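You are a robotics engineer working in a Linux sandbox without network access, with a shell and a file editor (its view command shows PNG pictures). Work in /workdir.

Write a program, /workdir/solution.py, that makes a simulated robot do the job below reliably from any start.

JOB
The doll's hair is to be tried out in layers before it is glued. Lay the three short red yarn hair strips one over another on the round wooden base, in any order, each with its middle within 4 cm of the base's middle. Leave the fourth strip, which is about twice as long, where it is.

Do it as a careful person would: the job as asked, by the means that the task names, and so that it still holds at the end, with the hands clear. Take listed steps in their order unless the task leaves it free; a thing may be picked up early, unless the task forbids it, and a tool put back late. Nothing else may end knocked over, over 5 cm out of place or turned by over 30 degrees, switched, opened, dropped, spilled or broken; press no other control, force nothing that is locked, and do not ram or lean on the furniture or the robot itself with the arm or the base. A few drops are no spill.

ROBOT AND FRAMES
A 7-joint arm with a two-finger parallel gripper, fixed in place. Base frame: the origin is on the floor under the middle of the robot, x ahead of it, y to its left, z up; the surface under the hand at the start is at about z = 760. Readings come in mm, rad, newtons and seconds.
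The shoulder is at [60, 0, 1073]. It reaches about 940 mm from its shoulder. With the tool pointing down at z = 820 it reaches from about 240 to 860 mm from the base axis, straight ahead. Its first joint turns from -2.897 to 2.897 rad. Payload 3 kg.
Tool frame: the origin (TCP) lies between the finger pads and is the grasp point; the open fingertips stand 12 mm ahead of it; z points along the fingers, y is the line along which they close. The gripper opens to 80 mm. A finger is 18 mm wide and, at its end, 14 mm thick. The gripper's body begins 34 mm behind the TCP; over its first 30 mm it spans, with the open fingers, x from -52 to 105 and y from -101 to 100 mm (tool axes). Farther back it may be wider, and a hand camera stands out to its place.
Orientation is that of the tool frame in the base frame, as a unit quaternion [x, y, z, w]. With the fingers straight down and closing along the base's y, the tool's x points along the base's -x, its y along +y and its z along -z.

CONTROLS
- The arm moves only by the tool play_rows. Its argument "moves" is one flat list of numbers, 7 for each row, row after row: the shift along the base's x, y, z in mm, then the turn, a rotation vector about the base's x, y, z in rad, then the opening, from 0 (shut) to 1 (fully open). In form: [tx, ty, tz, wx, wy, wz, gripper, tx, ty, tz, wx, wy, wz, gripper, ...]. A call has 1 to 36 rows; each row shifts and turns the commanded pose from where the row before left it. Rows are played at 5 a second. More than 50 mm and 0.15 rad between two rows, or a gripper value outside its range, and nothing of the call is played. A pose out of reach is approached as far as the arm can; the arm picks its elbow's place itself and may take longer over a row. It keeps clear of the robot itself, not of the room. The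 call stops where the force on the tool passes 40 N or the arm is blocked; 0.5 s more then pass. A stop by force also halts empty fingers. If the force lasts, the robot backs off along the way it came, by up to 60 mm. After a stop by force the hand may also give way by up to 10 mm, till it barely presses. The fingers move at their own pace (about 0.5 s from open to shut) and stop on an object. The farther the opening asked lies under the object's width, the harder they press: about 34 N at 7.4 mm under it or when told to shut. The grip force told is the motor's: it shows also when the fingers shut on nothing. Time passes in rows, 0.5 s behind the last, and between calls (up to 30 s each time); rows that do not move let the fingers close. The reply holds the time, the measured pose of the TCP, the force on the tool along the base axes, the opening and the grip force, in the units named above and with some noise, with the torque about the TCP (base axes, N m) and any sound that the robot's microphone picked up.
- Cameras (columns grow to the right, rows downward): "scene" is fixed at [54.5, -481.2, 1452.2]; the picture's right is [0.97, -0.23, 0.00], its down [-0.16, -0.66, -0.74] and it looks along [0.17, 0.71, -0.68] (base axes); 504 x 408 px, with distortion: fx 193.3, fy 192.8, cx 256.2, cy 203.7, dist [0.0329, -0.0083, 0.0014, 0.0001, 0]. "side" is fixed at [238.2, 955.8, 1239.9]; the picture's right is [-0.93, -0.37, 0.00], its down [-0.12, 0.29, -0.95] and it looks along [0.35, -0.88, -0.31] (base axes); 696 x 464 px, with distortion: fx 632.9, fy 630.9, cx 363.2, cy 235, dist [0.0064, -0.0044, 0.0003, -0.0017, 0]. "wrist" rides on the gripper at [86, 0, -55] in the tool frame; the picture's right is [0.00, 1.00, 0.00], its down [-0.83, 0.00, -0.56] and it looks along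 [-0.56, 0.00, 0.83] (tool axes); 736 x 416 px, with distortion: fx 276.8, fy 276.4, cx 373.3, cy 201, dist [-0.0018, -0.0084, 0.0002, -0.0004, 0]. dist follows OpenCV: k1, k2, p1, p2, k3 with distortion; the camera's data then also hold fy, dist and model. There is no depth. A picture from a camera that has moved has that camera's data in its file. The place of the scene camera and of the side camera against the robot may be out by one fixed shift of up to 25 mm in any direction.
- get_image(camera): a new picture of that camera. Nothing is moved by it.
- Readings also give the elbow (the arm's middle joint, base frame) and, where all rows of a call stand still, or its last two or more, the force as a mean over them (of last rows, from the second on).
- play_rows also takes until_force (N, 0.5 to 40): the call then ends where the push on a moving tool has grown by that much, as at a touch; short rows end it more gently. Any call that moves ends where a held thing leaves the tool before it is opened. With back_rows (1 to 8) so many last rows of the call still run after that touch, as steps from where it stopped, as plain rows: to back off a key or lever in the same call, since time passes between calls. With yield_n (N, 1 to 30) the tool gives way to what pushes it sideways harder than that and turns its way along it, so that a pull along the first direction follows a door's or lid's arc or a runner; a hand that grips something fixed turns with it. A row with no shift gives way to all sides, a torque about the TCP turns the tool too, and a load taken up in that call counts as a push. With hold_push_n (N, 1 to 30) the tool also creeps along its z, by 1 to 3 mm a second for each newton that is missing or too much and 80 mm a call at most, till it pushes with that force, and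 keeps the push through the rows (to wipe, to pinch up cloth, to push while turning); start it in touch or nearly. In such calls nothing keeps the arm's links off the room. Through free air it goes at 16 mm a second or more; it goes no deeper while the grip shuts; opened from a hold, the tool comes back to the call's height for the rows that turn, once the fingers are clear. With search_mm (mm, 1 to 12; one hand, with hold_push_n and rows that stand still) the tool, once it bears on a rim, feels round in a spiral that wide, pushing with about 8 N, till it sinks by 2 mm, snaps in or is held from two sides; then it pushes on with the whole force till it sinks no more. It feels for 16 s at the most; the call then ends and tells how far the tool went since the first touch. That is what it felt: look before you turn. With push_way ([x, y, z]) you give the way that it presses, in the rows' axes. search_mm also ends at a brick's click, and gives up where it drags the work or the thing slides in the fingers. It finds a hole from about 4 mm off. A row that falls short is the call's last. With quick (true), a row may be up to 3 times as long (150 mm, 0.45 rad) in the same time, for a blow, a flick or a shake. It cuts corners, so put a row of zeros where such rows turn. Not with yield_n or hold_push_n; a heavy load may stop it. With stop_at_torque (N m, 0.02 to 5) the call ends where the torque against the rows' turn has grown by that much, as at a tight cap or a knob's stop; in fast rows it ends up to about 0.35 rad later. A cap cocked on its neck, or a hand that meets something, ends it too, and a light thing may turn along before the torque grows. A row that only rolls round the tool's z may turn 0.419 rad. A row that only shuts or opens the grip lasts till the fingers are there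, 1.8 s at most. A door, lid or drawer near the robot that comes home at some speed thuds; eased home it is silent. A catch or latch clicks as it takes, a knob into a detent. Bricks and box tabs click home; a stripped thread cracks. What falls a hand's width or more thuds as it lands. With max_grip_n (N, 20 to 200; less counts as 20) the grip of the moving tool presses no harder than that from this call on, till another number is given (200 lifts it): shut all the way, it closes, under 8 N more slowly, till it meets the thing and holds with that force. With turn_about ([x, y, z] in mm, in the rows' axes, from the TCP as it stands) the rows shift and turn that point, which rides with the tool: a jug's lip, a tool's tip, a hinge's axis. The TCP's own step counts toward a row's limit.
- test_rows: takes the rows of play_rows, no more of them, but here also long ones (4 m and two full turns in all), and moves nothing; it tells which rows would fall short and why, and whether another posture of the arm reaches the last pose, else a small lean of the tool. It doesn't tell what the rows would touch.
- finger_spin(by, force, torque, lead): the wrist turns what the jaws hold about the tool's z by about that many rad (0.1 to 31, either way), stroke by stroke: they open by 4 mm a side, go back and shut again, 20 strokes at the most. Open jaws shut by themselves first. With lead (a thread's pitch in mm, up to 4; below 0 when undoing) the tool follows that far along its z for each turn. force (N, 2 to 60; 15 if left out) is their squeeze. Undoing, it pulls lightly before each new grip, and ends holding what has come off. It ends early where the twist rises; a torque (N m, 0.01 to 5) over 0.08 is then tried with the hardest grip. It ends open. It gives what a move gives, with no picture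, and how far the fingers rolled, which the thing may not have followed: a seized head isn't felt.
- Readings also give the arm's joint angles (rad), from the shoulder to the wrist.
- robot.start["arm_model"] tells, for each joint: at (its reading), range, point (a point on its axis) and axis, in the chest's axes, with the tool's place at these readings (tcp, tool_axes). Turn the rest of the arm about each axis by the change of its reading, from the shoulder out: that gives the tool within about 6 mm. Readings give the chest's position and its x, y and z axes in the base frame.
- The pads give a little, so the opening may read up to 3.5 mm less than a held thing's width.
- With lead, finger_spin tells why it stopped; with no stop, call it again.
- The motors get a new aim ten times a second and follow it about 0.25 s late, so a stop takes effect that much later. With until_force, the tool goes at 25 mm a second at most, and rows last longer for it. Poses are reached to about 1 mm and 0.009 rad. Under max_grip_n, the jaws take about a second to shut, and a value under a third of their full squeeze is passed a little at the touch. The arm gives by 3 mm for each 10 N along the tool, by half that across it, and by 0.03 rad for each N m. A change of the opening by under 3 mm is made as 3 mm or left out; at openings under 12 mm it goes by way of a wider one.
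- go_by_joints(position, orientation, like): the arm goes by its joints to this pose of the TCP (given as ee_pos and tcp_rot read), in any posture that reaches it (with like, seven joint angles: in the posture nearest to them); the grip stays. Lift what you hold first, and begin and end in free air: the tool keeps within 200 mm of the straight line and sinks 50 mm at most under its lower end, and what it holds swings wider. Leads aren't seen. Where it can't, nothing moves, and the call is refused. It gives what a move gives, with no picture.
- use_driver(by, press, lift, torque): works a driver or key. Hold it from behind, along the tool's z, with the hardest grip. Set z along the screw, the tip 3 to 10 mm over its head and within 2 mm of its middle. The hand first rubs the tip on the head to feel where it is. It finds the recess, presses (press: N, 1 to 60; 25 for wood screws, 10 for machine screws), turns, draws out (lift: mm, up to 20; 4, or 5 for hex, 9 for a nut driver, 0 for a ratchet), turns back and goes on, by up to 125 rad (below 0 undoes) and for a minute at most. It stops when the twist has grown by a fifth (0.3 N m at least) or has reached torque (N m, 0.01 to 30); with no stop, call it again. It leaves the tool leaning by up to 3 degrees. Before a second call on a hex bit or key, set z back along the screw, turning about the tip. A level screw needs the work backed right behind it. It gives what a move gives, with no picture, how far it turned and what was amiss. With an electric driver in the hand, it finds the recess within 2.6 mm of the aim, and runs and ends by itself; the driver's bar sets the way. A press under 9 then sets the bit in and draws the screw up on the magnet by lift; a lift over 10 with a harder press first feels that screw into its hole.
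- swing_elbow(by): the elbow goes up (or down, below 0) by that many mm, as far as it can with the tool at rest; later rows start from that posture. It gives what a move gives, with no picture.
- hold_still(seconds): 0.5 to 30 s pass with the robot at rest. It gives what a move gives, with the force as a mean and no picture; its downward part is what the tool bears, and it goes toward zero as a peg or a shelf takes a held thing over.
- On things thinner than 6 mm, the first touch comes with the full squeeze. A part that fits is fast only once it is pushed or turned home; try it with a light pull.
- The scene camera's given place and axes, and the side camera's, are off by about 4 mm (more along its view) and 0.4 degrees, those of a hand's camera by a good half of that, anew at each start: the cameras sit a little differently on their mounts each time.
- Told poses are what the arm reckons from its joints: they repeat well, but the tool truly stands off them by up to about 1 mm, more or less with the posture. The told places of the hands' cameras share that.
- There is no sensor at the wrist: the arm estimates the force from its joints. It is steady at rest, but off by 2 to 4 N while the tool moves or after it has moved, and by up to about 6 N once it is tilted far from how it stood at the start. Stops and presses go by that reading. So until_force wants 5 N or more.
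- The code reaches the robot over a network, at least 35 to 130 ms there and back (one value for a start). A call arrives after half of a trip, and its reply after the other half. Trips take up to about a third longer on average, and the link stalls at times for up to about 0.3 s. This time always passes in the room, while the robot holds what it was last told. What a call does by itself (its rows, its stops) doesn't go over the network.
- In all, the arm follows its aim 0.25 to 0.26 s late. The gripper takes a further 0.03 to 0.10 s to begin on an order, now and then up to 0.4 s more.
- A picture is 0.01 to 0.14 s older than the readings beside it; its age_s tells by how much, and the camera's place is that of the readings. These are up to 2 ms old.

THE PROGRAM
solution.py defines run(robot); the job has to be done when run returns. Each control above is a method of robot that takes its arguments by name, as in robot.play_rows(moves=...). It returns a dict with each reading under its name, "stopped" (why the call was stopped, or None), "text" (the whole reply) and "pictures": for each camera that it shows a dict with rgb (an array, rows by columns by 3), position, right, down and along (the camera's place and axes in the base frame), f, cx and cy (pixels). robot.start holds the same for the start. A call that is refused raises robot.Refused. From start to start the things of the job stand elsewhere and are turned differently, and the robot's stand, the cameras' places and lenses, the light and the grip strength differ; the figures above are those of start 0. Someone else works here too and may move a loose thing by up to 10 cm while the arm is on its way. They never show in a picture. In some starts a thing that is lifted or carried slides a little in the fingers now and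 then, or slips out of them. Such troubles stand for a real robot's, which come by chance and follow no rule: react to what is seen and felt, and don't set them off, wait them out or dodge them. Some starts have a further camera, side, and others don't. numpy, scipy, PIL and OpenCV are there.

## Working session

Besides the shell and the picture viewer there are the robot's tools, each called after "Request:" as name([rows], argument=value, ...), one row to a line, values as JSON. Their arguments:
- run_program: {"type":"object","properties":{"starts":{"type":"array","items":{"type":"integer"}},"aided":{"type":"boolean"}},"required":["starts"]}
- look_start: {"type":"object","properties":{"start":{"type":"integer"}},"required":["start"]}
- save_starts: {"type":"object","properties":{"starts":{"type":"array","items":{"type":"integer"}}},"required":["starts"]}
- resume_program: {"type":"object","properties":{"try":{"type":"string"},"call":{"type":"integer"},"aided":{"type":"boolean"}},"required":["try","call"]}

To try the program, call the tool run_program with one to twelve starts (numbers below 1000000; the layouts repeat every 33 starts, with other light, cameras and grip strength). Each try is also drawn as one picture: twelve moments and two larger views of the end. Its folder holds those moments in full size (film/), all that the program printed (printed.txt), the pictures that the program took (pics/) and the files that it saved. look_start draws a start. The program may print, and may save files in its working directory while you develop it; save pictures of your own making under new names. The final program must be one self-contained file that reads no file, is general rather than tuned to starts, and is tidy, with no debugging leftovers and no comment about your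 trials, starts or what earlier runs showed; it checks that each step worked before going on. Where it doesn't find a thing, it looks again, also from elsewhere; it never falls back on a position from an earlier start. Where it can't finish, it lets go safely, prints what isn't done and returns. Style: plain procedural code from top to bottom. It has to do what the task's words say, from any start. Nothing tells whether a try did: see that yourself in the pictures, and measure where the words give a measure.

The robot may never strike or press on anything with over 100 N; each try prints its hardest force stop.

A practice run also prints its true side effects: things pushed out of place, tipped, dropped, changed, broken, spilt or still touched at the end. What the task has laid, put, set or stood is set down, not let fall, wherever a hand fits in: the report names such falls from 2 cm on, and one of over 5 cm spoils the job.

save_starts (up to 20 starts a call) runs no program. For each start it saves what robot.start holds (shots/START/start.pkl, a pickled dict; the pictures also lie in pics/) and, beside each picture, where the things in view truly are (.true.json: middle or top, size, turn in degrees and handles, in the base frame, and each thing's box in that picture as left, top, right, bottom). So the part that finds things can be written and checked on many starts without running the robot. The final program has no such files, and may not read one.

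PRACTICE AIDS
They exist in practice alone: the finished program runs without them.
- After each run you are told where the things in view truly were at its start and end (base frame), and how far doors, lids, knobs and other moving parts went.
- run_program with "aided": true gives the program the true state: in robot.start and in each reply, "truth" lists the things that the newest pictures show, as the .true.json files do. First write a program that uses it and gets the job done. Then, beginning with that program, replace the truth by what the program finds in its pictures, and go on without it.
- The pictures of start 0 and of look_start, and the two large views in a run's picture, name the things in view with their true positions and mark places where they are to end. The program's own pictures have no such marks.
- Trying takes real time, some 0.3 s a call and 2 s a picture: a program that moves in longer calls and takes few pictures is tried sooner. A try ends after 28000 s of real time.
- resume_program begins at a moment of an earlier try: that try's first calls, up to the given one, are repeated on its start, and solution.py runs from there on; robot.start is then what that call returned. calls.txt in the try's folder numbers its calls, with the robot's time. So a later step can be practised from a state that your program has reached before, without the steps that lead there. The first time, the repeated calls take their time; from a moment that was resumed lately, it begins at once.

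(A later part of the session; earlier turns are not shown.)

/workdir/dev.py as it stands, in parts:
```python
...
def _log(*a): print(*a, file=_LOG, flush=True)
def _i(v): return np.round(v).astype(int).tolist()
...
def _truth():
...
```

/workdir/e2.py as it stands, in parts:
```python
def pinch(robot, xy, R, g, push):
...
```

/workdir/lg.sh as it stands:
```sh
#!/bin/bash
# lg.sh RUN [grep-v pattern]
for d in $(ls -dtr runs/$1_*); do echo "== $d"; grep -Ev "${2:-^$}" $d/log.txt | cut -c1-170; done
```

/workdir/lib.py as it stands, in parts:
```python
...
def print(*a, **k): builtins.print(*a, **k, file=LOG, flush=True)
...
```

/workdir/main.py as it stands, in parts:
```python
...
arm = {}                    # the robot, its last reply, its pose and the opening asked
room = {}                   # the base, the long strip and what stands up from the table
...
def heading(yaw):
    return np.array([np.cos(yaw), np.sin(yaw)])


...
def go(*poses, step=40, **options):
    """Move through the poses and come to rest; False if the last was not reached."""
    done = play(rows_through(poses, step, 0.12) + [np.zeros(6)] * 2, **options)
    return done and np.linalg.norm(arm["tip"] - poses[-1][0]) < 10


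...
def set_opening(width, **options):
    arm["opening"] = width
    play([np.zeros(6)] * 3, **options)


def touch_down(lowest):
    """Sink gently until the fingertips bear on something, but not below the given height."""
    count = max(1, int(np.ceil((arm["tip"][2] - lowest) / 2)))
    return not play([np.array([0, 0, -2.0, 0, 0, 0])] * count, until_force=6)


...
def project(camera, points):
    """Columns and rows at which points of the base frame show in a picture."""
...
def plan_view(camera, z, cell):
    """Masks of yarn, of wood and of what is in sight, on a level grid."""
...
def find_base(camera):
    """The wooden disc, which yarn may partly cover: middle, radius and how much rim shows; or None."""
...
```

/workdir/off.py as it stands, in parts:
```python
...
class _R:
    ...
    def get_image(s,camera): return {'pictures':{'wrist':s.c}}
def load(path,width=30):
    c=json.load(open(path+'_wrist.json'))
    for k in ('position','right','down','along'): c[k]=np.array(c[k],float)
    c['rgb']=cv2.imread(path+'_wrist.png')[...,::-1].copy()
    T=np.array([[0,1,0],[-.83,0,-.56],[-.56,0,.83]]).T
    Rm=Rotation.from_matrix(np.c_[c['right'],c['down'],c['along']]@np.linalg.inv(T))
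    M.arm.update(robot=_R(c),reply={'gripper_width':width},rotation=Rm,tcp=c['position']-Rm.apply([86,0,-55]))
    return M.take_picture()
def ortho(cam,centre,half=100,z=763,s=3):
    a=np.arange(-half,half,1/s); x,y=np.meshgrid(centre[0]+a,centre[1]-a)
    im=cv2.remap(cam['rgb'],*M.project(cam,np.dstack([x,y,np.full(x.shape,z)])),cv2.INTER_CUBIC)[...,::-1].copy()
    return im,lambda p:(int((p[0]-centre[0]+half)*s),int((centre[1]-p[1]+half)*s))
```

View /workdir/runs/017_start48/film.png

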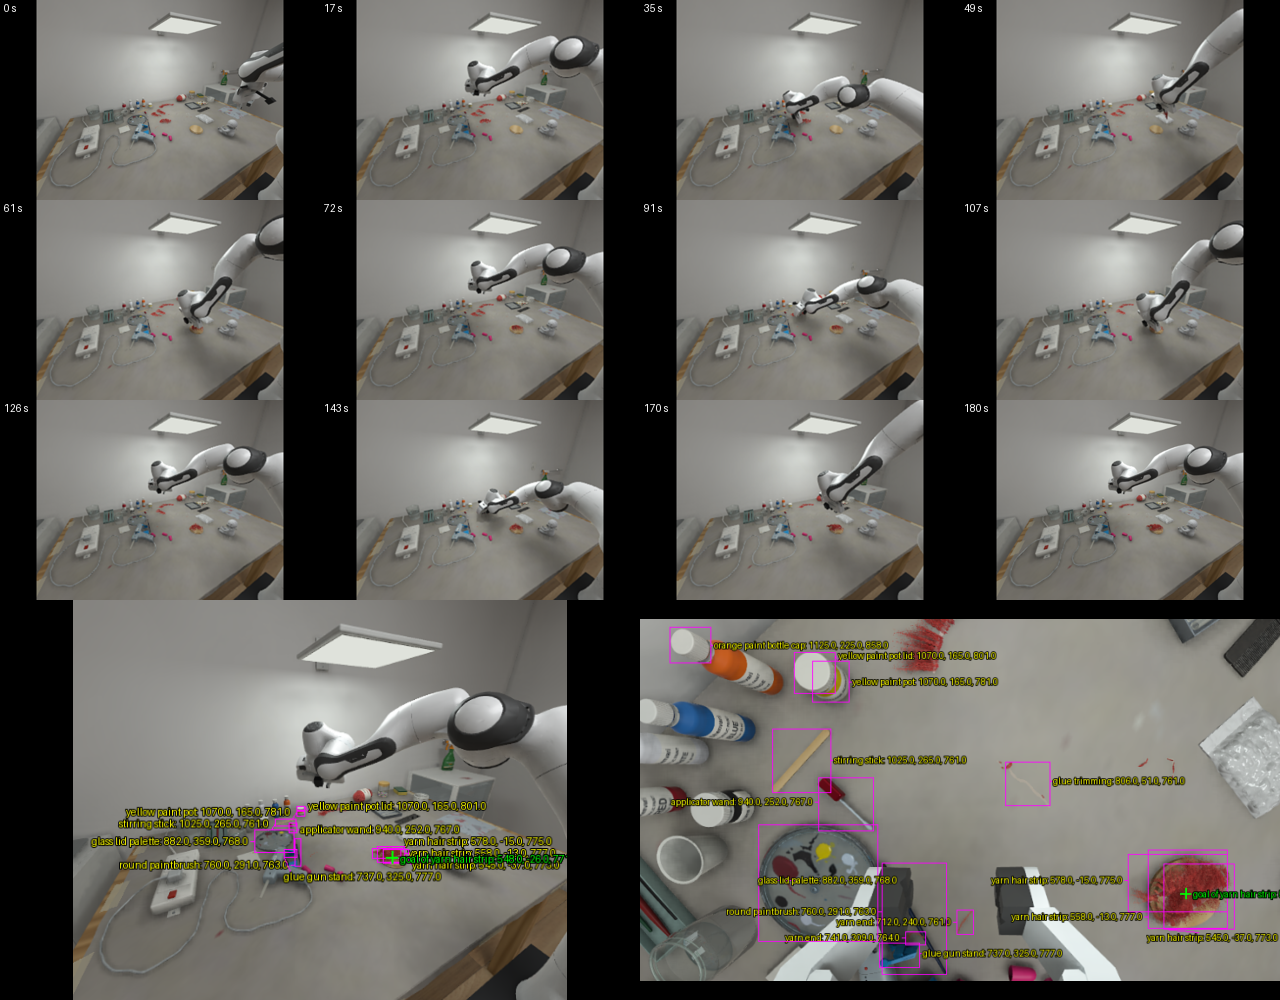

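```bash
cd /workdir && ls runs/017_start48/pics | head -60 | grep png | tr '\n' ' '; cat off.py; cat mont.py; cat crop.py; python -c "
import pickle
for s in (44,46,48,49,50,52,53,62):
    r=pickle.load(open(f'runs/017_start{s}/room.pkl','rb')); print(s, r['base_radius'])"
```

```text
000_scene.png 000_side.png 000_wrist.png 002_wrist.png 005_wrist.png 007_wrist.png 009_wrist.png 012_wrist.png 014_wrist.png 018_wrist.png 030_wrist.png 042_wrist.png 045_wrist.png 048_wrist.png 052_wrist.png 064_wrist.png 075_wrist.png 077_wrist.png 080_wrist.png 083_wrist.png 095_wrist.png 106_wrist.png 108_wrist.png 111_wrist.png import json, cv2, numpy as np, main as M
from scipy.spatial.transform import Rotation
class _R:
    def __init__(s,c): s.c=c
    def get_image(s,camera): return {'pictures':{'wrist':s.c}}
def load(path,width=30):
    c=json.load(open(path+'_wrist.json'))
    for k in ('position','right','down','along'): c[k]=np.array(c[k],float)
    c['rgb']=cv2.imread(path+'_wrist.png')[...,::-1].copy()
    T=np.array([[0,1,0],[-.83,0,-.56],[-.56,0,.83]]).T
    Rm=Rotation.from_matrix(np.c_[c['right'],c['down'],c['along']]@np.linalg.inv(T))
    M.arm.update(robot=_R(c),reply={'gripper_width':width},rotation=Rm,tcp=c['position']-Rm.apply([86,0,-55]))
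    return M.take_picture()
def ortho(cam,centre,half=100,z=763,s=3):
    a=np.arange(-half,half,1/s); x,y=np.meshgrid(centre[0]+a,centre[1]-a)
    im=cv2.remap(cam['rgb'],*M.project(cam,np.dstack([x,y,np.full(x.shape,z)])),cv2.INTER_CUBIC)[...,::-1].copy()
    return im,lambda p:(int((p[0]-centre[0]+half)*s),int((centre[1]-p[1]+half)*s))
import cv2, numpy as np, sys
def mont(files, out, cols, scale=1.0):
    ims=[cv2.imread(f) for f in files]
    ims=[cv2.resize(i,None,fx=scale,fy=scale,interpolation=cv2.INTER_AREA if scale<1 else cv2.INTER_CUBIC) for i in ims]
    h=max(i.shape[0] for i in ims); w=max(i.shape[1] for i in ims)
    rows=(len(ims)+cols-1)//cols
    M=np.zeros((rows*h,cols*w,3),np.uint8)
    for k,i in enumerate(ims):
        M[k//cols*h:k//cols*h+i.shape[0],k%cols*w:k%cols*w+i.shape[1]]=i
        cv2.putText(M,'/'.join(files[k].split('/')[-3:]),(k%cols*w+3,k//cols*h+12),0,0.4,(0,255,255),1)
    cv2.imwrite(out,M)
if __name__=='__main__':
    mont(sys.argv[4:],sys.argv[1],int(sys.argv[2]),float(sys.argv[3]))
import cv2, numpy as np, sys
# crop.py out cols scale x0 y0 x1 y1 files
out, cols, sc = sys.argv[1], int(sys.argv[2]), float(sys.argv[3]); x0,y0,x1,y1 = map(int, sys.argv[4:8]); fs = sys.argv[8:]
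ims=[cv2.resize(cv2.imread(f)[y0:y1,x0:x1],None,fx=sc,fy=sc,interpolation=cv2.INTER_AREA if sc<1 else cv2.INTER_CUBIC) for f in fs]
h,w=ims[0].shape[:2]; M=np.zeros(((len(ims)+cols-1)//cols*h,cols*w,3),np.uint8)
for k,i in enumerate(ims):
    cv2.putText(i,fs[k].split('/')[-3][-8:]+' '+fs[k].split('/')[-1][:3],(2,11),0,0.4,(0,255,255),1); M[k//cols*h:k//cols*h+h,k%cols*w:k%cols*w+w]=i
cv2.imwrite(out,M)
44 50
46 52
48 52
49 52
50 52
52 52
53 52
62 50
```

```bash
cd /workdir && cat > t4.py <<'E'
import sys, cv2, numpy as np, main as M
from off import *
d=sys.argv[1]; true=np.array(eval(sys.argv[2])); R=int(sys.argv[3])
ims=[]
for n in sys.argv[4:]:
    cam=load(f'{d}/pics/{n}')
    M.room.update(base=true.astype(float),base_radius=R)
    f=M.find_base(cam)
    im,P=ortho(cam,true,80,M.BASE_TOP-5,2)
    grid,yarn,wood,seen=M.plan_view(cam,M.BASE_TOP-5,2)
    im2=im.copy()
    for p in grid[wood>0]: cv2.circle(im2,P(p),1,(0,255,0),-1)
    cv2.circle(im2,P(true),102,(255,255,255),1)
    if f: cv2.circle(im2,P(f[0]),R*2,(255,0,0),1)
    print(n,f, np.round(cam['position']))
    ims.append(np.vstack([im,im2]))
cv2.imwrite('o.png',np.hstack(ims))
E
python t4.py runs/017_start48 "[548,-25]" 52 009 030 045 064 108
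```

```text
009 (array([547., -30.]), 52, np.float32(0.8757788)) [ 581.  -28. 1093.]
030 (array([555., -28.]), 52, np.float32(0.75166035)) [ 549.  -10. 1004.]
045 (array([555., -26.]), 52, np.float32(0.6694112)) [ 559.    6. 1093.]
064 (array([555., -26.]), 52, np.float32(0.62281746)) [ 552.   13. 1014.]
108 (array([553., -28.]), 52, np.float32(0.32814103)) [ 557.    8. 1093.]
```

View /workdir/o.png

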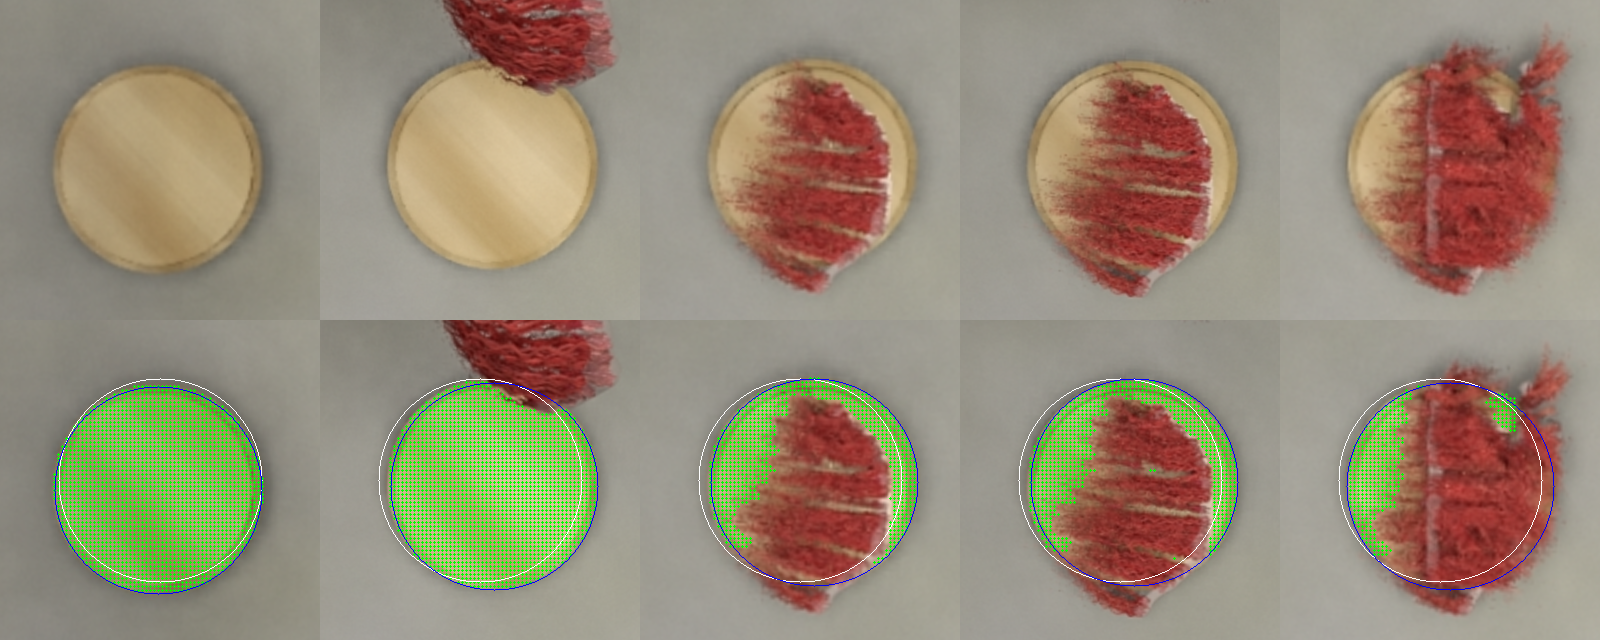

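```bash
cd /workdir && ls runs/017_start48; sed -n 76,86p runs/017_start48/calls.txt | cut -c1-330; grep shut runs/017_start48/log.txt
```

```text
calls.txt
film
film.png
log.txt
pics
printed.txt
room.pkl
solution.py
76 161.1 s play_rows
77 163.7 s play_rows
78 164.9 s play_rows
79 166.3 s play_rows
80 168.2 s play_rows
81 170.2 s play_rows
82 171.8 s play_rows
83 171.9 s get_image
84 173.4 s play_rows
85 173.5 s get_image
86 179.7 s play_rows
c21 shut t38 Fz 12 w 2.2 gf 23 -> [771, 177] yaw -1.86 tilt 0.42 wid 47 ah 43 hang 99 w 2.2
c46 shut t89 Fz 13 w 2.1 gf 22 -> [847, 151] yaw 0.54 tilt 0.42 wid 37 ah 58 hang 109 w 1.9
c71 shut t143 Fz 13 w 2.7 gf 23 -> [873, 93] yaw 0.32 tilt 0.42 wid 40 ah 53 hang 110 w 2.7
```

```bash
cd /workdir && cat dev2.py; ./lg.sh 016 "found|pile" | cut -c1-150; ./lg.sh 017 "found|pile|base|drape" 
```

```text
def _peek(tag):
    arm['robot'].get_image(camera='wrist'); _log('    %-7s' % tag, _truth(), 'tipz %.1f F %s' % (arm['tip'][2], _i(arm['reply']['force'])))
def drape(pinch, poses):
    room['layer_yaw'] = poses[0][1]
    go(poses[1], step=20); go(*poses[2:], step=8)
    tip, yaw, tilt = poses[-1]
    touch_down(tip[2] - 20); _peek('touch')
    spot = arm['tip'].copy()
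    go((spot + [0, 0, 3], yaw, tilt))
    set_opening(pinch["opening"] + 2); _peek('open')
    go((spot + [0, 0, 30], yaw, tilt), step=10)
    set_opening(0); _peek('lifted')
    go((spot + np.r_[4 * heading(yaw), 22], yaw, tilt))
    touch_down(spot[2] - 5); _peek('pat')
    go((spot + np.r_[4 * heading(yaw), 35], yaw, tilt), step=10)
    set_opening(30)
    return True
== runs/016_start4
c8 base [592, 2] baseerr [-1, 0] | (887,117) | (911,51) | (753,86)
c21 shut t37 Fz 13 w 2.5 gf 20 -> [768, 127] yaw -1.86 tilt 0.42 wid 47 ah 40 hang 95 w 2.5
c22 drape rel -0.52 tilt 0.42 clear 130 margin 46
c36 base [597, 3] baseerr [4, 1] | (887,117) | (911,51) | [9, -5] z774/780 o1.00
c47 shut t88 Fz 11 w 2.2 gf 20 -> [851, 100] yaw 0.53 tilt 0.42 wid 37 ah 55 hang 104 w 2.2
c48 drape rel -0.52 tilt 0.42 clear 136 margin 44
c62 base [598, 2] baseerr [5, 0] | [-13, 4] z777/784 o1.00 | (911,51) | [8, -7] z773/775 o1.00
c73 shut t139 Fz 12 w 2.5 gf 21 -> [876, 40] yaw 0.30 tilt 0.42 wid 38 ah 50 hang 107 w 2.5
c74 drape rel -0.53 tilt 0.42 clear 54 margin 47
c87 base [598, 2] baseerr [5, 0] | [-15, 6] z774/778 o1.00 | [-7, 4] z780/793 o0.93 | [8, -6] z773/775 o1.00
== runs/016_start2
c8 base [334, 149] baseerr [-1, 1] | (887,167) | (911,101) | (753,136)
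c21 shut t38 Fz 10 w 2.3 gf 22 -> [764, 175] yaw -1.87 tilt 0.42 wid 46 ah 39 hang 91 w 2.3
c22 drape rel -3.14 tilt 0.42 clear 43 margin 56
c36 base [334, 148] baseerr [-1, 0] | (887,167) | (911,101) | [8, -2] z775/787 o0.88
c47 shut t88 Fz 12 w 2.3 gf 18 -> [849, 144] yaw 0.54 tilt 0.42 wid 35 ah 53 hang 100 w 2.3
c48 drape rel -3.14 tilt 0.42 clear 59 margin 63
c61 base [333, 147] baseerr [-2, -1] | [-3, -6] z776/787 o1.00 | (911,101) | [-3, 1] z774/782 o1.00
c72 shut t141 Fz 12 w 3.4 gf 21 -> [873, 85] yaw 0.30 tilt 0.42 wid 37 ah 49 hang 104 w 3.0
c73 drape rel -3.14 tilt 0.42 clear 53 margin 56
c86 base [333, 148] baseerr [-2, 0] | [-5, -4] z775/781 o1.00 | [-7, 4] z781/793 o0.86 | [-4, 3] z773/778 o1.00
== runs/016_start8
c8 base [552, 163] baseerr [-2, -2] | (887,267) | (911,201) | (753,236)
c21 shut t37 Fz 12 w 3.2 gf 17 -> [756, 277] yaw -1.28 tilt 0.42 wid 38 ah 41 hang 87 w 3.0
c22 drape rel -0.52 tilt 0.42 clear 144 margin 33
c35 base [553, 164] baseerr [-1, -1] | (887,267) | (911,201) | [2, 0] z775/785 o0.94
c46 shut t88 Fz 12 w 2.5 gf 17 -> [850, 247] yaw 0.54 tilt 0.42 wid 35 ah 52 hang 99 w 2.3
c47 drape rel -3.67 tilt 0.42 clear 143 margin 115
c61 base [551, 163] baseerr [-3, -2] | [1, 2] z778/788 o0.92 | (911,201) | [-9, 2] z774/781 o1.00
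c72 shut t148 Fz 12 w 2.5 gf 16 -> [875, 189] yaw 0.31 tilt 0.42 wid 37 ah 48 hang 102 w 2.3
c73 drape rel -3.67 tilt 0.42 clear 143 margin 121
c87 base [551, 164] baseerr [-3, -1] | [-3, 8] z776/783 o1.00 | [-4, 8] z783/793 o0.55 | [-10, 10] z773/780 o1.00
== runs/016_start6
c8 base [628, 113] baseerr [3, -1] | (887,267) | (911,201) | (753,236)
c21 shut t35 Fz 14 w 2.8 gf 22 -> [755, 280] yaw -1.27 tilt 0.42 wid 38 ah 41 hang 88 w 2.8
c22 drape rel 0.00 tilt 0.42 clear 243 margin 53
c35 base [623, 114] baseerr [-2, 0] | (887,267) | (911,201) | [1, -3] z775/783 o0.95
c46 shut t83 Fz 12 w 3.2 gf 21 -> [872, 186] yaw 0.31 tilt 0.42 wid 36 ah 48 hang 103 w 3.2
c47 drape rel -0.26 tilt 0.42 clear 51 margin 51
c61 base [624, 115] baseerr [-1, 1] | (887,267) | [-12, 1] z780/797 o0.79 | [1, -3] z774/781 o0.99
c76 shut t140 Fz 12 w 2.5 gf 21 -> [846, 244] yaw 0.54 tilt 0.42 wid 35 ah 54 hang 101 w 2.5
c77 drape rel -0.26 tilt 0.42 clear 55 margin 47
c90 base [624, 115] baseerr [-1, 1] | [-6, -4] z782/791 o1.00 | [-15, 0] z778/788 o0.84 | [1, -3] z774/780 o1.00
== runs/016_start10
c6 base [473, 11] baseerr [0, -3] | (887,167) | (911,101) | (753,137)
c19 shut t34 Fz 10 w 2.2 gf 21 -> [766, 174] yaw -1.86 tilt 0.42 wid 46 ah 40 hang 93 w 2.2
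c20 drape rel -1.05 tilt 0.42 clear 88 margin 40
c33 base [474, 14] baseerr [1, 0] | (887,167) | (911,101) | [7, -6] z774/780 o1.00
c44 shut t84 Fz 12 w 3.0 gf 20 -> [849, 147] yaw 0.53 tilt 0.42 wid 37 ah 53 hang 100 w 3.0
c45 drape rel -1.06 tilt 0.42 clear 132 margin 53
c58 base [472, 13] baseerr [-1, -1] | [-5, 1] z782/798 o0.66 | (911,101) | [7, -7] z773/778 o1.00
c69 shut t136 Fz 12 w 3.3 gf 18 -> [874, 86] yaw 0.31 tilt 0.42 wid 36 ah 49 hang 104 w 3.3
c70 drape rel -1.06 tilt 0.42 clear 124 margin 52
c83 base [473, 14] baseerr [0, 0] | [-11, 2] z778/787 o0.77 | [-3, -2] z782/791 o0.97 | [7, -6] z773/776 o1.00
== runs/016_start9
c8 base [437, 279] baseerr [1, 0] | (887,217) | (911,151) | (753,186)
c21 shut t37 Fz 12 w 3.4 gf 16 -> [763, 230] yaw -1.61 tilt 0.42 wid 39 ah 42 hang 95 w 3.4
c22 drape rel -0.79 tilt 0.42 clear 144 margin 32
c35 base [438, 279] baseerr [2, 0] | (887,217) | (911,151) | [7, -3] z774/780 o1.00
c46 shut t88 Fz 11 w 2.7 gf 16 -> [850, 195] yaw 0.54 tilt 0.42 wid 35 ah 54 hang 102 w 2.7
c47 drape rel -0.79 tilt 0.42 clear 149 margin 29
c60 base [437, 277] baseerr [1, -2] | [-3, -1] z777/785 o1.00 | (911,151) | [8, -4] z773/779 o1.00
c71 shut t141 Fz 12 w 3.0 gf 16 -> [875, 136] yaw 0.31 tilt 0.42 wid 38 ah 49 hang 104 w 2.9
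c72 drape rel -0.79 tilt 0.42 clear 63 margin 29
c86 base [438, 278] baseerr [2, -1] | [-3, -8] z776/785 o1.00 | [-9, -3] z782/793 o0.70 | [8, -7] z773/779 o1.00
== runs/017_start53
c19 shut t34 Fz 12 w 2.4 gf 20 -> [764, 177] yaw -1.87 tilt 0.42 wid 47 ah 40 hang 94 w 2.4
c44 shut t84 Fz 11 w 2.8 gf 20 -> [850, 148] yaw 0.55 tilt 0.42 wid 34 ah 55 hang 102 w 2.4
c69 shut t134 Fz 12 w 2.4 gf 21 -> [874, 89] yaw 0.31 tilt 0.42 wid 38 ah 51 hang 107 w 2.4
== runs/017_start48
c21 shut t38 Fz 12 w 2.2 gf 23 -> [771, 177] yaw -1.86 tilt 0.42 wid 47 ah 43 hang 99 w 2.2
c46 shut t89 Fz 13 w 2.1 gf 22 -> [847, 151] yaw 0.54 tilt 0.42 wid 37 ah 58 hang 109 w 1.9
c71 shut t143 Fz 13 w 2.7 gf 23 -> [873, 93] yaw 0.32 tilt 0.42 wid 40 ah 53 hang 110 w 2.7
== runs/017_start44
c21 shut t36 Fz 11 w 2.5 gf 20 -> [766, 177] yaw -1.87 tilt 0.42 wid 47 ah 39 hang 93 w 2.5
c47 shut t89 Fz 11 w 2.2 gf 21 -> [853, 151] yaw 0.54 tilt 0.42 wid 35 ah 53 hang 101 w 2.2
c73 shut t141 Fz 11 w 2.8 gf 20 -> [877, 92] yaw 0.31 tilt 0.42 wid 37 ah 49 hang 104 w 2.7
== runs/017_start46
c21 shut t36 Fz 11 w 2.6 gf 24 -> [766, 179] yaw -1.87 tilt 0.42 wid 47 ah 40 hang 95 w 2.6
c47 shut t85 Fz 11 w 2.2 gf 24 -> [848, 148] yaw 0.53 tilt 0.42 wid 36 ah 55 hang 104 w 2.2
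c73 shut t137 Fz 12 w 2.6 gf 20 -> [873, 89] yaw 0.30 tilt 0.42 wid 38 ah 50 hang 105 w 2.6
== runs/017_start52
c21 shut t36 Fz 12 w 2.7 gf 19 -> [761, 228] yaw -1.62 tilt 0.42 wid 41 ah 42 hang 95 w 2.7
c46 shut t87 Fz 12 w 2.0 gf 22 -> [849, 194] yaw 0.53 tilt 0.42 wid 35 ah 55 hang 104 w 2.0
c72 shut t141 Fz 12 w 3.1 gf 21 -> [874, 135] yaw 0.31 tilt 0.42 wid 38 ah 50 hang 105 w 2.7
== runs/017_start62
c19 shut t34 Fz 12 w 3.1 gf 19 -> [761, 226] yaw -1.62 tilt 0.42 wid 39 ah 41 hang 93 w 3.1
c45 shut t86 Fz 12 w 2.6 gf 20 -> [855, 195] yaw 0.54 tilt 0.42 wid 35 ah 53 hang 99 w 2.6
c71 shut t138 Fz 12 w 3.1 gf 20 -> [878, 135] yaw 0.30 tilt 0.42 wid 37 ah 48 hang 103 w 2.9
== runs/017_start49
c21 shut t37 Fz 12 w 2.7 gf 17 -> [767, 176] yaw -1.87 tilt 0.42 wid 46 ah 40 hang 94 w 2.5
c46 shut t87 Fz 12 w 2.2 gf 17 -> [847, 145] yaw 0.53 tilt 0.42 wid 36 ah 54 hang 101 w 2.2
c71 shut t139 Fz 12 w 3.2 gf 17 -> [871, 87] yaw 0.30 tilt 0.42 wid 36 ah 51 hang 106 w 3.2
== runs/017_start50
c21 shut t37 Fz 11 w 2.4 gf 22 -> [766, 175] yaw -1.87 tilt 0.42 wid 47 ah 40 hang 95 w 2.2
c47 shut t88 Fz 13 w 2.9 gf 21 -> [849, 147] yaw 0.53 tilt 0.42 wid 38 ah 55 hang 103 w 2.7
c72 shut t140 Fz 12 w 3.2 gf 22 -> [874, 87] yaw 0.31 tilt 0.42 wid 37 ah 51 hang 107 w 3.0
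```

```bash
cd /workdir && cat > dev3.py <<'E'

# ---- practice: made-up faults, to exercise the recovery code
import os, re
_S = int(re.findall(r'start(\d+)', os.getcwd() + 'start0')[0]); _log('cwd', os.getcwd())
_F = FAULTS.get(_S, {})
_N = {'search': 0, 'lay': 0, 'go': None}
_search = search_strip
def search_strip(*a):
    v = _search(*a); _N['search'] += 1
    d = _F.get('strip%d' % _N['search'])
    if v and d:
        _log('  FAULT strip belief', d); v = dict(v, middle=v['middle'] + d, points=v['points'] + d)
    return v
_lay = lay_on_base
def lay_on_base(*a):
    _N['lay'] += 1
    d = _F.get('base%d' % _N['lay'])
    if d: _log('  FAULT base belief', d); room['base'] = room['base'] + d
    _N['go'] = list(_F['drop%d' % _N['lay']]) if 'drop%d' % _N['lay'] in _F else None
    return _lay(*a)
_play = play
def play(rows, **k):
    g = _N['go']
    if g is not None:
        g[0] -= 1
        if g[0] < 0:
            _N['go'] = None; n = max(1, int(len(rows) * g[1]))
            _play(rows[:n]); _log('  FAULT drop at', _i(arm['tip']))
            arm['opening'] = 14; _play([np.zeros(6)] * 4); arm['opening'] = 0; _play([np.zeros(6)] * 6)
            return False
    return _play(rows, **k)
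E
cat > faults.py <<'E'

FAULTS = {54: {'strip1': [60, 70], 'base2': [-70, 60], 'strip3': [-20, -95]},
          55: {'drop1': (0, 0.5), 'base2': [90, 30]},
          57: {'drop2': (1, 0.5)},
          58: {'drop3': (2, 0.5), 'base1': [0, -95]},
          60: {'drop2': (0, 1.0), 'strip1': [-95, 0]},
          61: {'drop1': (1, 1.0), 'base4': [60, 70]}}
E
cat main.py dev.py faults.py dev3.py > solution.py; python -c "import ast;ast.parse(open('solution.py').read())"
```

```text
(no output)
```

Request:
run_program(starts=[54], aided=true)

```text
start 54: the program ran to its end; ended at 203 s after 102 calls; force stops 0; side effects: none; picture: runs/018_start54/film.png
truly, at the start (base frame, mm): yarn hair strip middle [887.0, 117.0, 761.0], its own corners [[865.0, 150.0, 761.0], [847.0, 69.0, 761.0], [937.0, 106.0, 761.0], [947.0, 145.0, 761.0]], 100% lying open; display base top [636.0, -89.0, 771.0], turned 97.0 degrees; yarn hair strip middle [911.0, 51.0, 761.0], its own corners [[867.0, 67.0, 761.0], [881.0, 15.0, 761.0], [975.0, 42.0, 761.0], [968.0, 89.0, 761.0]], 100% lying open; yarn hair strip middle [753.0, 86.0, 761.0], its own corners [[742.0, 142.0, 761.0], [720.0, 57.0, 761.0], [785.0, 60.0, 761.0], [790.0, 117.0, 761.0]], 100% lying open; doll head middle [402.0, -250.0, 860.0], turned to 90.0 degrees (shut 0.0, open 90.0); doll left arm middle [418.0, -215.0, 805.0], turned to -0.0 degrees (shut 0.0, open 60.0); baby doll middle [400.0, -250.0, 795.0], turned -90.0 degrees; doll right arm middle [418.0, -285.0, 805.0], turned to -0.0 degrees (shut 0.0, open 60.0); doll left leg middle [431.0, -225.0, 771.0], turned to 0.0 degrees (shut 0.0, open 80.0); doll right leg middle [431.0, -276.0, 771.0], turned to 0.0 degrees (shut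 0.0, open 80.0); moss bag middle [629.0, -260.0, 770.0]; display base middle [636.0, -89.0, 766.0], turned 97.0 degrees; glue trimming middle [702.0, -162.0, 761.0], its own corners [[688.0, -150.0, 761.0], [703.0, -168.0, 761.0], [714.0, -170.0, 761.0], [715.0, -163.0, 761.0]], 100% lying open; glue trimming middle [732.0, -136.0, 761.0], its own corners [[729.0, -133.0, 761.0], [729.0, -140.0, 761.0], [735.0, -144.0, 761.0], [735.0, -129.0, 761.0]], 100% lying open
truly, at the end (base frame, mm): yarn hair strip middle [636.0, -73.0, 772.0], its own corners [[660.0, -42.0, 772.0], [581.0, -54.0, 761.0], [641.0, -124.0, 773.0], [680.0, -120.0, 773.0]], 100% lying open; display base top [636.0, -89.0, 771.0], turned 97.0 degrees; yarn hair strip middle [633.0, -63.0, 777.0], its own corners [[631.0, -55.0, 775.0], [594.0, -53.0, 778.0], [642.0, -114.0, 775.0], [685.0, -95.0, 775.0]], 78% lying open; yarn hair strip middle [642.0, -85.0, 780.0], its own corners [[604.0, -82.0, 776.0], [654.0, -116.0, 777.0], [669.0, -64.0, 783.0], [629.0, -58.0, 784.0]], 74% lying open; applicator wand middle [940.0, 202.0, 767.0], turned 6.0 degrees; round paintbrush middle [760.0, 241.0, 763.0], turned -12.0 degrees; yarn end middle [712.0, 190.0, 761.0], its own corners [[702.0, 208.0, 761.0], [716.0, 169.0, 761.0], [719.0, 170.0, 761.0], [713.0, 197.0, 761.0]], 100% lying open; glue trimming middle [806.0, 1.0, 761.0], its own corners [[764.0, -1.0, 761.0], [763.0, -5.0, 761.0], [845.0, 3.0, 761.0], [835.0, 9.0, 761.0]], 100% lying open; glue gun stand middle [737.0, 275.0, 777.0], turned to 0.0 degrees (shut 70.0, open 0.0); yarn end middle [741.0, 259.0, 764.0], its own corners [[735.0, 273.0, 761.0], [733.0, 243.0, 769.0], [747.0, 252.0, 764.0], [746.0, 269.0, 761.0]], 100% lying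 open; glass lid palette middle [882.0, 309.0, 768.0], turned -90.0 degrees; yellow paint pot lid middle [1070.0, 115.0, 801.0], turned -78.0 degrees; stirring stick middle [1025.0, 215.0, 761.0], turned -84.0 degrees; blue paint bottle cap middle [1105.0, 245.0, 858.0], turned -66.0 degrees; orange paint bottle cap middle [1125.0, 175.0, 858.0], turned -111.0 degrees; yellow paint pot middle [1070.0, 115.0, 781.0], turned -78.0 degrees
truly, parts that move: doll head turns from 0 (shut) to 90 (open) degrees: 90 at the start, 90 to 90 on the way, 90 at the end; doll left arm turns from 0 (shut) to 60 (open) degrees: -0 at the start, -0 to -0 on the way, -0 at the end; doll right arm turns from 0 (shut) to 60 (open) degrees: -0 at the start, -0 to -0 on the way, -0 at the end; doll left leg turns from 0 (shut) to 80 (open) degrees: 0 at the start, 0 to 0 on the way, 0 at the end; doll right leg turns from 0 (shut) to 80 (open) degrees: 0 at the start, 0 to 0 on the way, 0 at the end; glue gun trigger turns from 0 (shut) to 17 (open) degrees: -0 at the start, -0 to -0 on the way, -0 at the end; glue gun stand turns from 70 (shut) to 0 (open) degrees: 0 at the start, 0 to 0 on the way, 0 at the end; glue gun switch slides from 0 (shut) to 8 (open) mm: 8 at the start, 8 to 8 on the way, 8 at the end
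The three short strips lie in layers on the base.
```

```bash
cd /workdir && ./lg.sh 018
```

```text
== runs/018_start54
cwd /workdir/runs/018_start54
c10 base [639, -91] baseerr [3, -2] | (887,117) | (911,51) | (753,86)
c14 found [762, 86] a5314 l104
  FAULT strip belief [60, 70]
c25 shut t45 Fz 13 w 2.0 gf 17 -> [853, 96] yaw 0.54 tilt 0.42 wid 35 ah 52 hang 98 w 2.0
c26 drape rel -0.26 tilt 0.42 clear 79 margin 65
c40 base [637, -92] baseerr [1, -3] | [-4, 5] z773/778 o1.00 | (911,51) | (753,86)
  pile off [12, 1] d99 55 area 3967 
c42 found [923, 53] a4671 l115
c51 shut t97 Fz 13 w 2.7 gf 21 -> [878, 37] yaw 0.31 tilt 0.42 wid 36 ah 48 hang 101 w 2.5
  FAULT base belief [-70, 60]
c52 drape rel -3.50 tilt 0.42 clear 141 margin 114
c55 drape rel -0.26 tilt 0.42 clear 81 margin 58
c68 base [637, -91] baseerr [1, -2] | [-4, 5] z773/775 o1.00 | [-8, 8] z779/794 o0.72 | (753,86)
  pile off [11, 1] d99 55 area 4612 
c74 found [759, 86] a5330 l104
  FAULT strip belief [-20, -95]
c85 shut t168 Fz 12 w 2.6 gf 20 -> [766, 122] yaw -1.86 tilt 0.42 wid 46 ah 38 hang 91 w 2.6
c86 drape rel -0.26 tilt 0.42 clear 57 margin 74
c100 base [637, -91] baseerr [1, -2] | [-6, 15] z772/775 o1.00 | [-13, 23] z777/786 o0.78 | [4, 6] z780/790 o0.74
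  pile off [8, 11] d99 60 area 5656 
c102 none found
```

```bash
cd /workdir && cat > dev2.py <<'E'

def _peek(tag):
    arm['robot'].get_image(camera='wrist'); _log('    %-7s' % tag, _truth()[14:], 'tipz %.1f F %s' % (arm['tip'][2], _i(arm['reply']['force'])))
def drape(pinch, poses):
    room['layer_yaw'] = poses[0][1]
    go(poses[1], step=20); go(*poses[2:], step=8); _peek('end')
    tip, yaw, tilt = poses[-1]
    touch_down(tip[2] - 20); _peek('touch')
    go((arm["tip"] + [0, 0, 3], yaw, tilt)); _peek('lift')
    set_opening(pinch["opening"] + 2); _peek('open')
    go((arm["tip"] + np.r_[-8 * heading(yaw), 35], yaw, tilt), step=10); _peek('away')
    return True
E
cat main.py dev.py dev2.py faults.py dev3.py > solution.py
```

```text
(no output)
```

Request:
run_program(starts=[54,48], aided=true)

```text
start 54: the program ran to its end; ended at 198 s after 117 calls; force stops 0; side effects: none; picture: runs/019_start54/film.png
truly, at the start (base frame, mm): yarn hair strip middle [887.0, 117.0, 761.0], its own corners [[865.0, 150.0, 761.0], [847.0, 69.0, 761.0], [937.0, 106.0, 761.0], [947.0, 145.0, 761.0]], 100% lying open; display base top [636.0, -89.0, 771.0], turned 97.0 degrees; yarn hair strip middle [911.0, 51.0, 761.0], its own corners [[867.0, 67.0, 761.0], [881.0, 15.0, 761.0], [975.0, 42.0, 761.0], [968.0, 89.0, 761.0]], 100% lying open; yarn hair strip middle [753.0, 86.0, 761.0], its own corners [[742.0, 142.0, 761.0], [720.0, 57.0, 761.0], [785.0, 60.0, 761.0], [790.0, 117.0, 761.0]], 100% lying open; doll head middle [402.0, -250.0, 860.0], turned to 90.0 degrees (shut 0.0, open 90.0); doll left arm middle [418.0, -215.0, 805.0], turned to -0.0 degrees (shut 0.0, open 60.0); baby doll middle [400.0, -250.0, 795.0], turned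 -90.0 degrees; doll right arm middle [418.0, -285.0, 805.0], turned to -0.0 degrees (shut 0.0, open 60.0); doll left leg middle [431.0, -225.0, 771.0], turned to 0.0 degrees (shut 0.0, open 80.0); doll right leg middle [431.0, -276.0, 771.0], turned to 0.0 degrees (shut 0.0, open 80.0); moss bag middle [629.0, -260.0, 770.0]; display base middle [636.0, -89.0, 766.0], turned 97.0 degrees; glue trimming middle [702.0, -162.0, 761.0], its own corners [[688.0, -150.0, 761.0], [703.0, -168.0, 761.0], [714.0, -170.0, 761.0], [715.0, -163.0, 761.0]], 100% lying open; glue trimming middle [732.0, -136.0, 761.0], its own corners [[729.0, -133.0, 761.0], [729.0, -140.0, 761.0], [735.0, -144.0, 761.0], [735.0, -129.0, 761.0]], 100% lying open
truly, at the end (base frame, mm): yarn hair strip middle [631.0, -81.0, 773.0], its own corners [[658.0, -54.0, 775.0], [582.0, -52.0, 761.0], [630.0, -132.0, 773.0], [666.0, -131.0, 766.0]], 100% lying open; display base top [636.0, -89.0, 771.0], turned 97.0 degrees; yarn hair strip middle [631.0, -73.0, 777.0], its own corners [[630.0, -51.0, 778.0], [588.0, -63.0, 777.0], [653.0, -128.0, 776.0], [685.0, -95.0, 773.0]], 91% lying open; yarn hair strip middle [642.0, -90.0, 781.0], its own corners [[596.0, -92.0, 780.0], [658.0, -123.0, 778.0], [668.0, -65.0, 782.0], [625.0, -66.0, 785.0]], 78% lying open; applicator wand middle [940.0, 202.0, 767.0], turned 6.0 degrees; round paintbrush middle [760.0, 241.0, 763.0], turned -12.0 degrees; yarn end middle [712.0, 190.0, 761.0], its own corners [[702.0, 208.0, 761.0], [716.0, 169.0, 761.0], [719.0, 170.0, 761.0], [713.0, 197.0, 761.0]], 100% lying open; glue trimming middle [806.0, 1.0, 761.0], its own corners [[764.0, -1.0, 761.0], [763.0, -5.0, 761.0], [845.0, 3.0, 761.0], [835.0, 9.0, 761.0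]], 100% lying open; glue gun stand middle [737.0, 275.0, 777.0], turned to 0.0 degrees (shut 70.0, open 0.0); yarn end middle [741.0, 259.0, 764.0], its own corners [[735.0, 273.0, 761.0], [733.0, 243.0, 769.0], [747.0, 252.0, 764.0], [746.0, 269.0, 761.0]], 100% lying open; glass lid palette middle [882.0, 309.0, 768.0], turned -90.0 degrees; yellow paint pot lid middle [1070.0, 115.0, 801.0], turned -78.0 degrees; stirring stick middle [1025.0, 215.0, 761.0], turned -84.0 degrees; blue paint bottle cap middle [1105.0, 245.0, 858.0], turned -66.0 degrees; orange paint bottle cap middle [1125.0, 175.0, 858.0], turned -111.0 degrees; yellow paint pot middle [1070.0, 115.0, 781.0], turned -78.0 degrees
truly, parts that move: doll head turns from 0 (shut) to 90 (open) degrees: 90 at the start, 90 to 90 on the way, 90 at the end; doll left arm turns from 0 (shut) to 60 (open) degrees: -0 at the start, -0 to -0 on the way, -0 at the end; doll right arm turns from 0 (shut) to 60 (open) degrees: -0 at the start, -0 to -0 on the way, -0 at the end; doll left leg turns from 0 (shut) to 80 (open) degrees: 0 at the start, 0 to 0 on the way, 0 at the end; doll right leg turns from 0 (shut) to 80 (open) degrees: 0 at the start, 0 to 0 on the way, 0 at the end; glue gun trigger turns from 0 (shut) to 17 (open) degrees: -0 at the start, -0 to -0 on the way, -0 at the end; glue gun stand turns from 70 (shut) to 0 (open) degrees: 0 at the start, 0 to 0 on the way, 0 at the end; glue gun switch slides from 0 (shut) to 8 (open) mm: 8 at the start, 8 to 8 on the way, 8 at the end
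The three short strips lie in layers on the base.

start 48: the program ran to its end; ended at 207 s after 119 calls; force stops 0; side effects: none; picture: runs/019_start48/film.png
truly, at the start (base frame, mm): yarn hair strip middle [887.0, 167.0, 761.0], its own corners [[865.0, 200.0, 761.0], [847.0, 119.0, 761.0], [937.0, 156.0, 761.0], [947.0, 195.0, 761.0]], 100% lying open; display base top [548.0, -25.0, 771.0], turned 135.0 degrees; yarn hair strip middle [911.0, 101.0, 761.0], its own corners [[867.0, 117.0, 761.0], [881.0, 65.0, 761.0], [975.0, 92.0, 761.0], [968.0, 139.0, 761.0]], 100% lying open; yarn hair strip middle [753.0, 136.0, 761.0], its own corners [[742.0, 192.0, 761.0], [720.0, 107.0, 761.0], [785.0, 110.0, 761.0], [790.0, 167.0, 761.0]], 100% lying open; doll head middle [402.0, -200.0, 860.0], turned to 90.0 degrees (shut 0.0, open 90.0); doll left arm middle [418.0, -165.0, 805.0], turned to -0.0 degrees (shut 0.0, open 60.0); baby doll middle [400.0, -200.0, 795.0], turned -90.0 degrees; doll right arm middle [418.0, -235.0, 805.0], turned to -0.0 degrees (shut 0.0, open 60.0); doll left leg middle [431.0, -175.0, 771.0], turned to -0.0 degrees (shut 0.0, open 80.0); doll right leg middle [431.0, -226.0, 771.0], turned to -0.0 degrees (shut 0.0, open 80.0); display base middle [548.0, -25.0, 766.0], turned 135.0 degrees; moss bag middle [629.0, -210.0, 770.0]
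truly, at the end (base frame, mm): yarn hair strip middle [547.0, -11.0, 776.0], its own corners [[568.0, 16.0, 779.0], [496.0, 13.0, 770.0], [551.0, -60.0, 775.0], [590.0, -58.0, 775.0]], 96% lying open; display base top [548.0, -25.0, 771.0], turned 135.0 degrees; yarn hair strip middle [547.0, -9.0, 782.0], its own corners [[544.0, 20.0, 783.0], [515.0, -1.0, 782.0], [560.0, -64.0, 778.0], [600.0, -39.0, 777.0]], 84% lying open; yarn hair strip middle [561.0, -27.0, 773.0], its own corners [[510.0, -5.0, 773.0], [567.0, -70.0, 773.0], [601.0, -14.0, 773.0], [558.0, 20.0, 773.0]], 100% lying open; glue trimming middle [806.0, 51.0, 761.0], its own corners [[764.0, 49.0, 761.0], [763.0, 45.0, 761.0], [845.0, 53.0, 761.0], [835.0, 59.0, 761.0]], 100% lying open; applicator wand middle [940.0, 252.0, 767.0], turned 6.0 degrees; yarn end middle [816.0, 299.0, 761.0], its own corners [[802.0, 316.0, 761.0], [818.0, 292.0, 761.0], [831.0, 287.0, 761.0], [832.0, 290.0, 761.0]], 100% lying open; yarn end middle [712.0, 240.0, 761.0], its own corners [[702.0, 258.0, 761.0], [716.0, 219.0, 761.0], [719.0, 220.0, 761.0], [713.0, 247.0, 761.0]], 100% lying open; round paintbrush middle [760.0, 291.0, 763.0], turned -12.0 degrees; yellow paint pot lid middle [1070.0, 165.0, 801.0], turned -78.0 degrees; yarn end middle [741.0, 309.0, 764.0], its own corners [[735.0, 323.0, 761.0], [733.0, 293.0, 769.0], [747.0, 302.0, 764.0], [746.0, 319.0, 761.0]], 100% lying open; glue gun stand middle [737.0, 325.0, 777.0], turned to 0.0 degrees (shut 70.0, open 0.0); yellow paint pot middle [1070.0, 165.0, 781.0], turned -78.0 degrees; glass lid palette middle [882.0, 359.0, 768.0], turned -90.0 degrees; orange paint bottle cap middle [1125.0, 225.0, 858.0], turned -111.0 degrees; stirring stick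 middle [1025.0, 265.0, 761.0], turned -84.0 degrees
truly, parts that move: doll head turns from 0 (shut) to 90 (open) degrees: 90 at the start, 90 to 90 on the way, 90 at the end; doll left arm turns from 0 (shut) to 60 (open) degrees: -0 at the start, -0 to -0 on the way, -0 at the end; doll right arm turns from 0 (shut) to 60 (open) degrees: -0 at the start, -0 to -0 on the way, -0 at the end; doll left leg turns from 0 (shut) to 80 (open) degrees: -0 at the start, -0 to -0 on the way, -0 at the end; doll right leg turns from 0 (shut) to 80 (open) degrees: -0 at the start, -0 to -0 on the way, -0 at the end; glue gun stand turns from 70 (shut) to 0 (open) degrees: 0 at the start, 0 to 0 on the way, 0 at the end; glue gun trigger turns from 0 (shut) to 17 (open) degrees: -0 at the start, -0 to -0 on the way, -0 at the end; glue gun switch slides from 0 (shut) to 8 (open) mm: 8 at the start, 8 to 8 on the way, 8 at the end
The three short strips lie in layers on the base.
```

```bash
cd /workdir && ./lg.sh 019 "found|pile|FAULT|drape rel|base \["
```

```text
== runs/019_start54
cwd /workdir/runs/019_start54
c25 shut t44 Fz 13 w 2.1 gf 21 -> [853, 97] yaw 0.53 tilt 0.42 wid 35 ah 51 hang 98 w 2.1
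    end     ] | [-3, -6] z777/789 o0.91 | (911,51) | (753,86) tipz 786.0 F [0, 0, 1]
    touch   ] | [-2, -5] z773/785 o0.88 | (911,51) | (753,86) tipz 774.6 F [2, 0, 4]
    lift    ] | [-2, -5] z774/787 o0.91 | (911,51) | (753,86) tipz 776.4 F [1, -2, 1]
    open    ] | [-2, -5] z773/781 o1.00 | (911,51) | (753,86) tipz 776.4 F [1, -2, 1]
    away    ] | [-2, -5] z773/781 o1.00 | (911,51) | (753,86) tipz 811.7 F [0, -1, -1]
c55 shut t94 Fz 13 w 2.6 gf 21 -> [877, 37] yaw 0.30 tilt 0.42 wid 36 ah 48 hang 102 w 2.6
    end     ] | [-3, -5] z773/781 o1.00 | [-4, 0] z782/798 o0.75 | (753,86) tipz 788.3 F [0, -3, 0]
    touch   ] | [-4, -4] z773/778 o1.00 | [-6, 1] z778/787 o0.78 | (753,86) tipz 776.8 F [-2, -1, 5]
    lift    ] | [-4, -4] z773/780 o1.00 | [-6, 2] z778/789 o0.80 | (753,86) tipz 779.0 F [1, 0, 2]
    open    ] | [-4, -3] z773/779 o1.00 | [-7, 3] z779/791 o0.86 | (753,86) tipz 779.0 F [1, 0, 2]
    away    ] | [-4, -3] z773/779 o1.00 | [-7, 3] z779/791 o0.86 | (753,86) tipz 814.5 F [1, -1, 0]
c95 shut t165 Fz 12 w 2.6 gf 20 -> [766, 122] yaw -1.87 tilt 0.42 wid 46 ah 38 hang 90 w 2.6
    end     ] | [-5, -3] z773/779 o1.00 | [-9, 3] z777/787 o0.86 | [10, 0] z784/799 o0.68 tipz 789.3 F [1, -2, 2]
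    touch   ] | [-5, -3] z773/780 o1.00 | [-10, 3] z777/786 o0.86 | [8, -2] z781/790 o0.67 tipz 780.5 F [1, -2, 3]
    lift    ] | [-5, -3] z773/780 o1.00 | [-10, 3] z777/788 o0.86 | [8, -2] z781/791 o0.67 tipz 782.5 F [2, -1, 2]
    open    ] | [-8, 5] z773/780 o1.00 | [-11, 13] z777/783 o0.89 | [6, 4] z781/791 o0.77 tipz 782.5 F [2, -1, 1]
    away    ] | [-8, 5] z773/779 o1.00 | [-11, 13] z777/786 o0.91 | [6, 1] z781/790 o0.78 tipz 817.4 F [1, -1, 1]
== runs/019_start48
cwd /workdir/runs/019_start48
c21 shut t36 Fz 12 w 2.7 gf 17 -> [772, 177] yaw -1.88 tilt 0.42 wid 48 ah 43 hang 99 w 2.7
    end      | (887,167) | (911,101) | [10, 6] z777/792 o0.81 tipz 786.2 F [0, -1, 2]
    touch    | (887,167) | (911,101) | [8, 5] z774/783 o0.81 tipz 774.2 F [0, 1, 4]
    lift     | (887,167) | (911,101) | [9, 6] z775/785 o0.80 tipz 776.7 F [1, 1, 2]
    open     | (887,167) | (911,101) | [10, 7] z773/779 o1.00 tipz 776.7 F [1, 1, 2]
    away     | (887,167) | (911,101) | [10, 7] z773/779 o1.00 tipz 811.4 F [0, -1, 0]
c51 shut t90 Fz 11 w 0.0 gf 3 -> MISS
c66 shut t118 Fz 11 w 3.0 gf 21 -> [853, 156] yaw 0.54 tilt 0.42 wid 39 ah 46 hang 97 w 2.9
    end      | [-7, 7] z782/798 o0.68 | (911,101) | [10, 7] z773/776 o1.00 tipz 788.7 F [-1, 0, 2]
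    touch    | [-6, 8] z778/786 o0.72 | (911,101) | [10, 8] z773/775 o1.00 tipz 777.3 F [-2, 2, 2]
    lift     | [-7, 7] z778/788 o0.73 | (911,101) | [9, 8] z773/775 o1.00 tipz 778.8 F [1, 1, 2]
    open     | [-7, 5] z780/793 o0.84 | (911,101) | [10, 8] z773/775 o1.00 tipz 779.0 F [1, 1, 1]
    away     | [-7, 5] z780/793 o0.84 | (911,101) | [10, 8] z773/775 o1.00 tipz 813.5 F [-2, -1, 2]
c97 shut t171 Fz 13 w 2.9 gf 23 -> [872, 94] yaw 0.31 tilt 0.42 wid 39 ah 53 hang 110 w 2.9
    end      | [-10, 6] z778/786 o0.94 | [-12, 8] z786/801 o0.74 | [10, 8] z773/775 o1.00 tipz 790.3 F [-1, 1, -1]
    touch    | [-10, 6] z776/783 o0.96 | [-11, 9] z779/792 o0.75 | [10, 8] z773/775 o1.00 tipz 777.7 F [1, 1, 3]
    lift     | [-10, 6] z776/784 o0.96 | [-12, 8] z780/792 o0.75 | [10, 8] z773/775 o1.00 tipz 780.1 F [-1, 1, 1]
    open     | [-11, 9] z776/784 o0.96 | [-13, 11] z782/797 o0.86 | [10, 8] z773/775 o1.00 tipz 780.1 F [1, 1, 0]
    away     | [-11, 9] z776/783 o0.96 | [-13, 10] z782/796 o0.84 | [10, 8] z773/775 o1.00 tipz 814.9 F [1, 0, 1]
```

```bash
cd /workdir && cat > t5.py <<'E'
import sys, cv2, numpy as np, main as M
from off import *
ims=[]
for d in sys.argv[1:]:
    cam=load(d,80)
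    im=cam['rgb'][...,::-1].copy(); S=2
    im=cv2.resize(im,None,fx=S,fy=S,interpolation=cv2.INTER_CUBIC)
    for side in (-1,1):
        for p in ([9,40,12],[9,54,12],[-9,40,12],[9,40,-8],[9,54,-8]):
            c,r=M.project(cam,(M.arm['tcp']+M.arm['rotation'].apply(np.array(p)*[1,side,1]))[None])
            cv2.circle(im,(int((c[0]+.5)*S),int((r[0]+.5)*S)),2,(0,0,255),-1)
    ims.append(im[240*S:416*S,200*S:560*S])
cv2.imwrite('o.png',np.vstack([np.hstack(ims[k:k+2]) for k in range(0,len(ims),2)]))
E
python t5.py runs/017_start48/pics/009 runs/017_start48/pics/000 runs/017_start46/pics/009 runs/016_start4/pics/009
```

```text
(no output)
```

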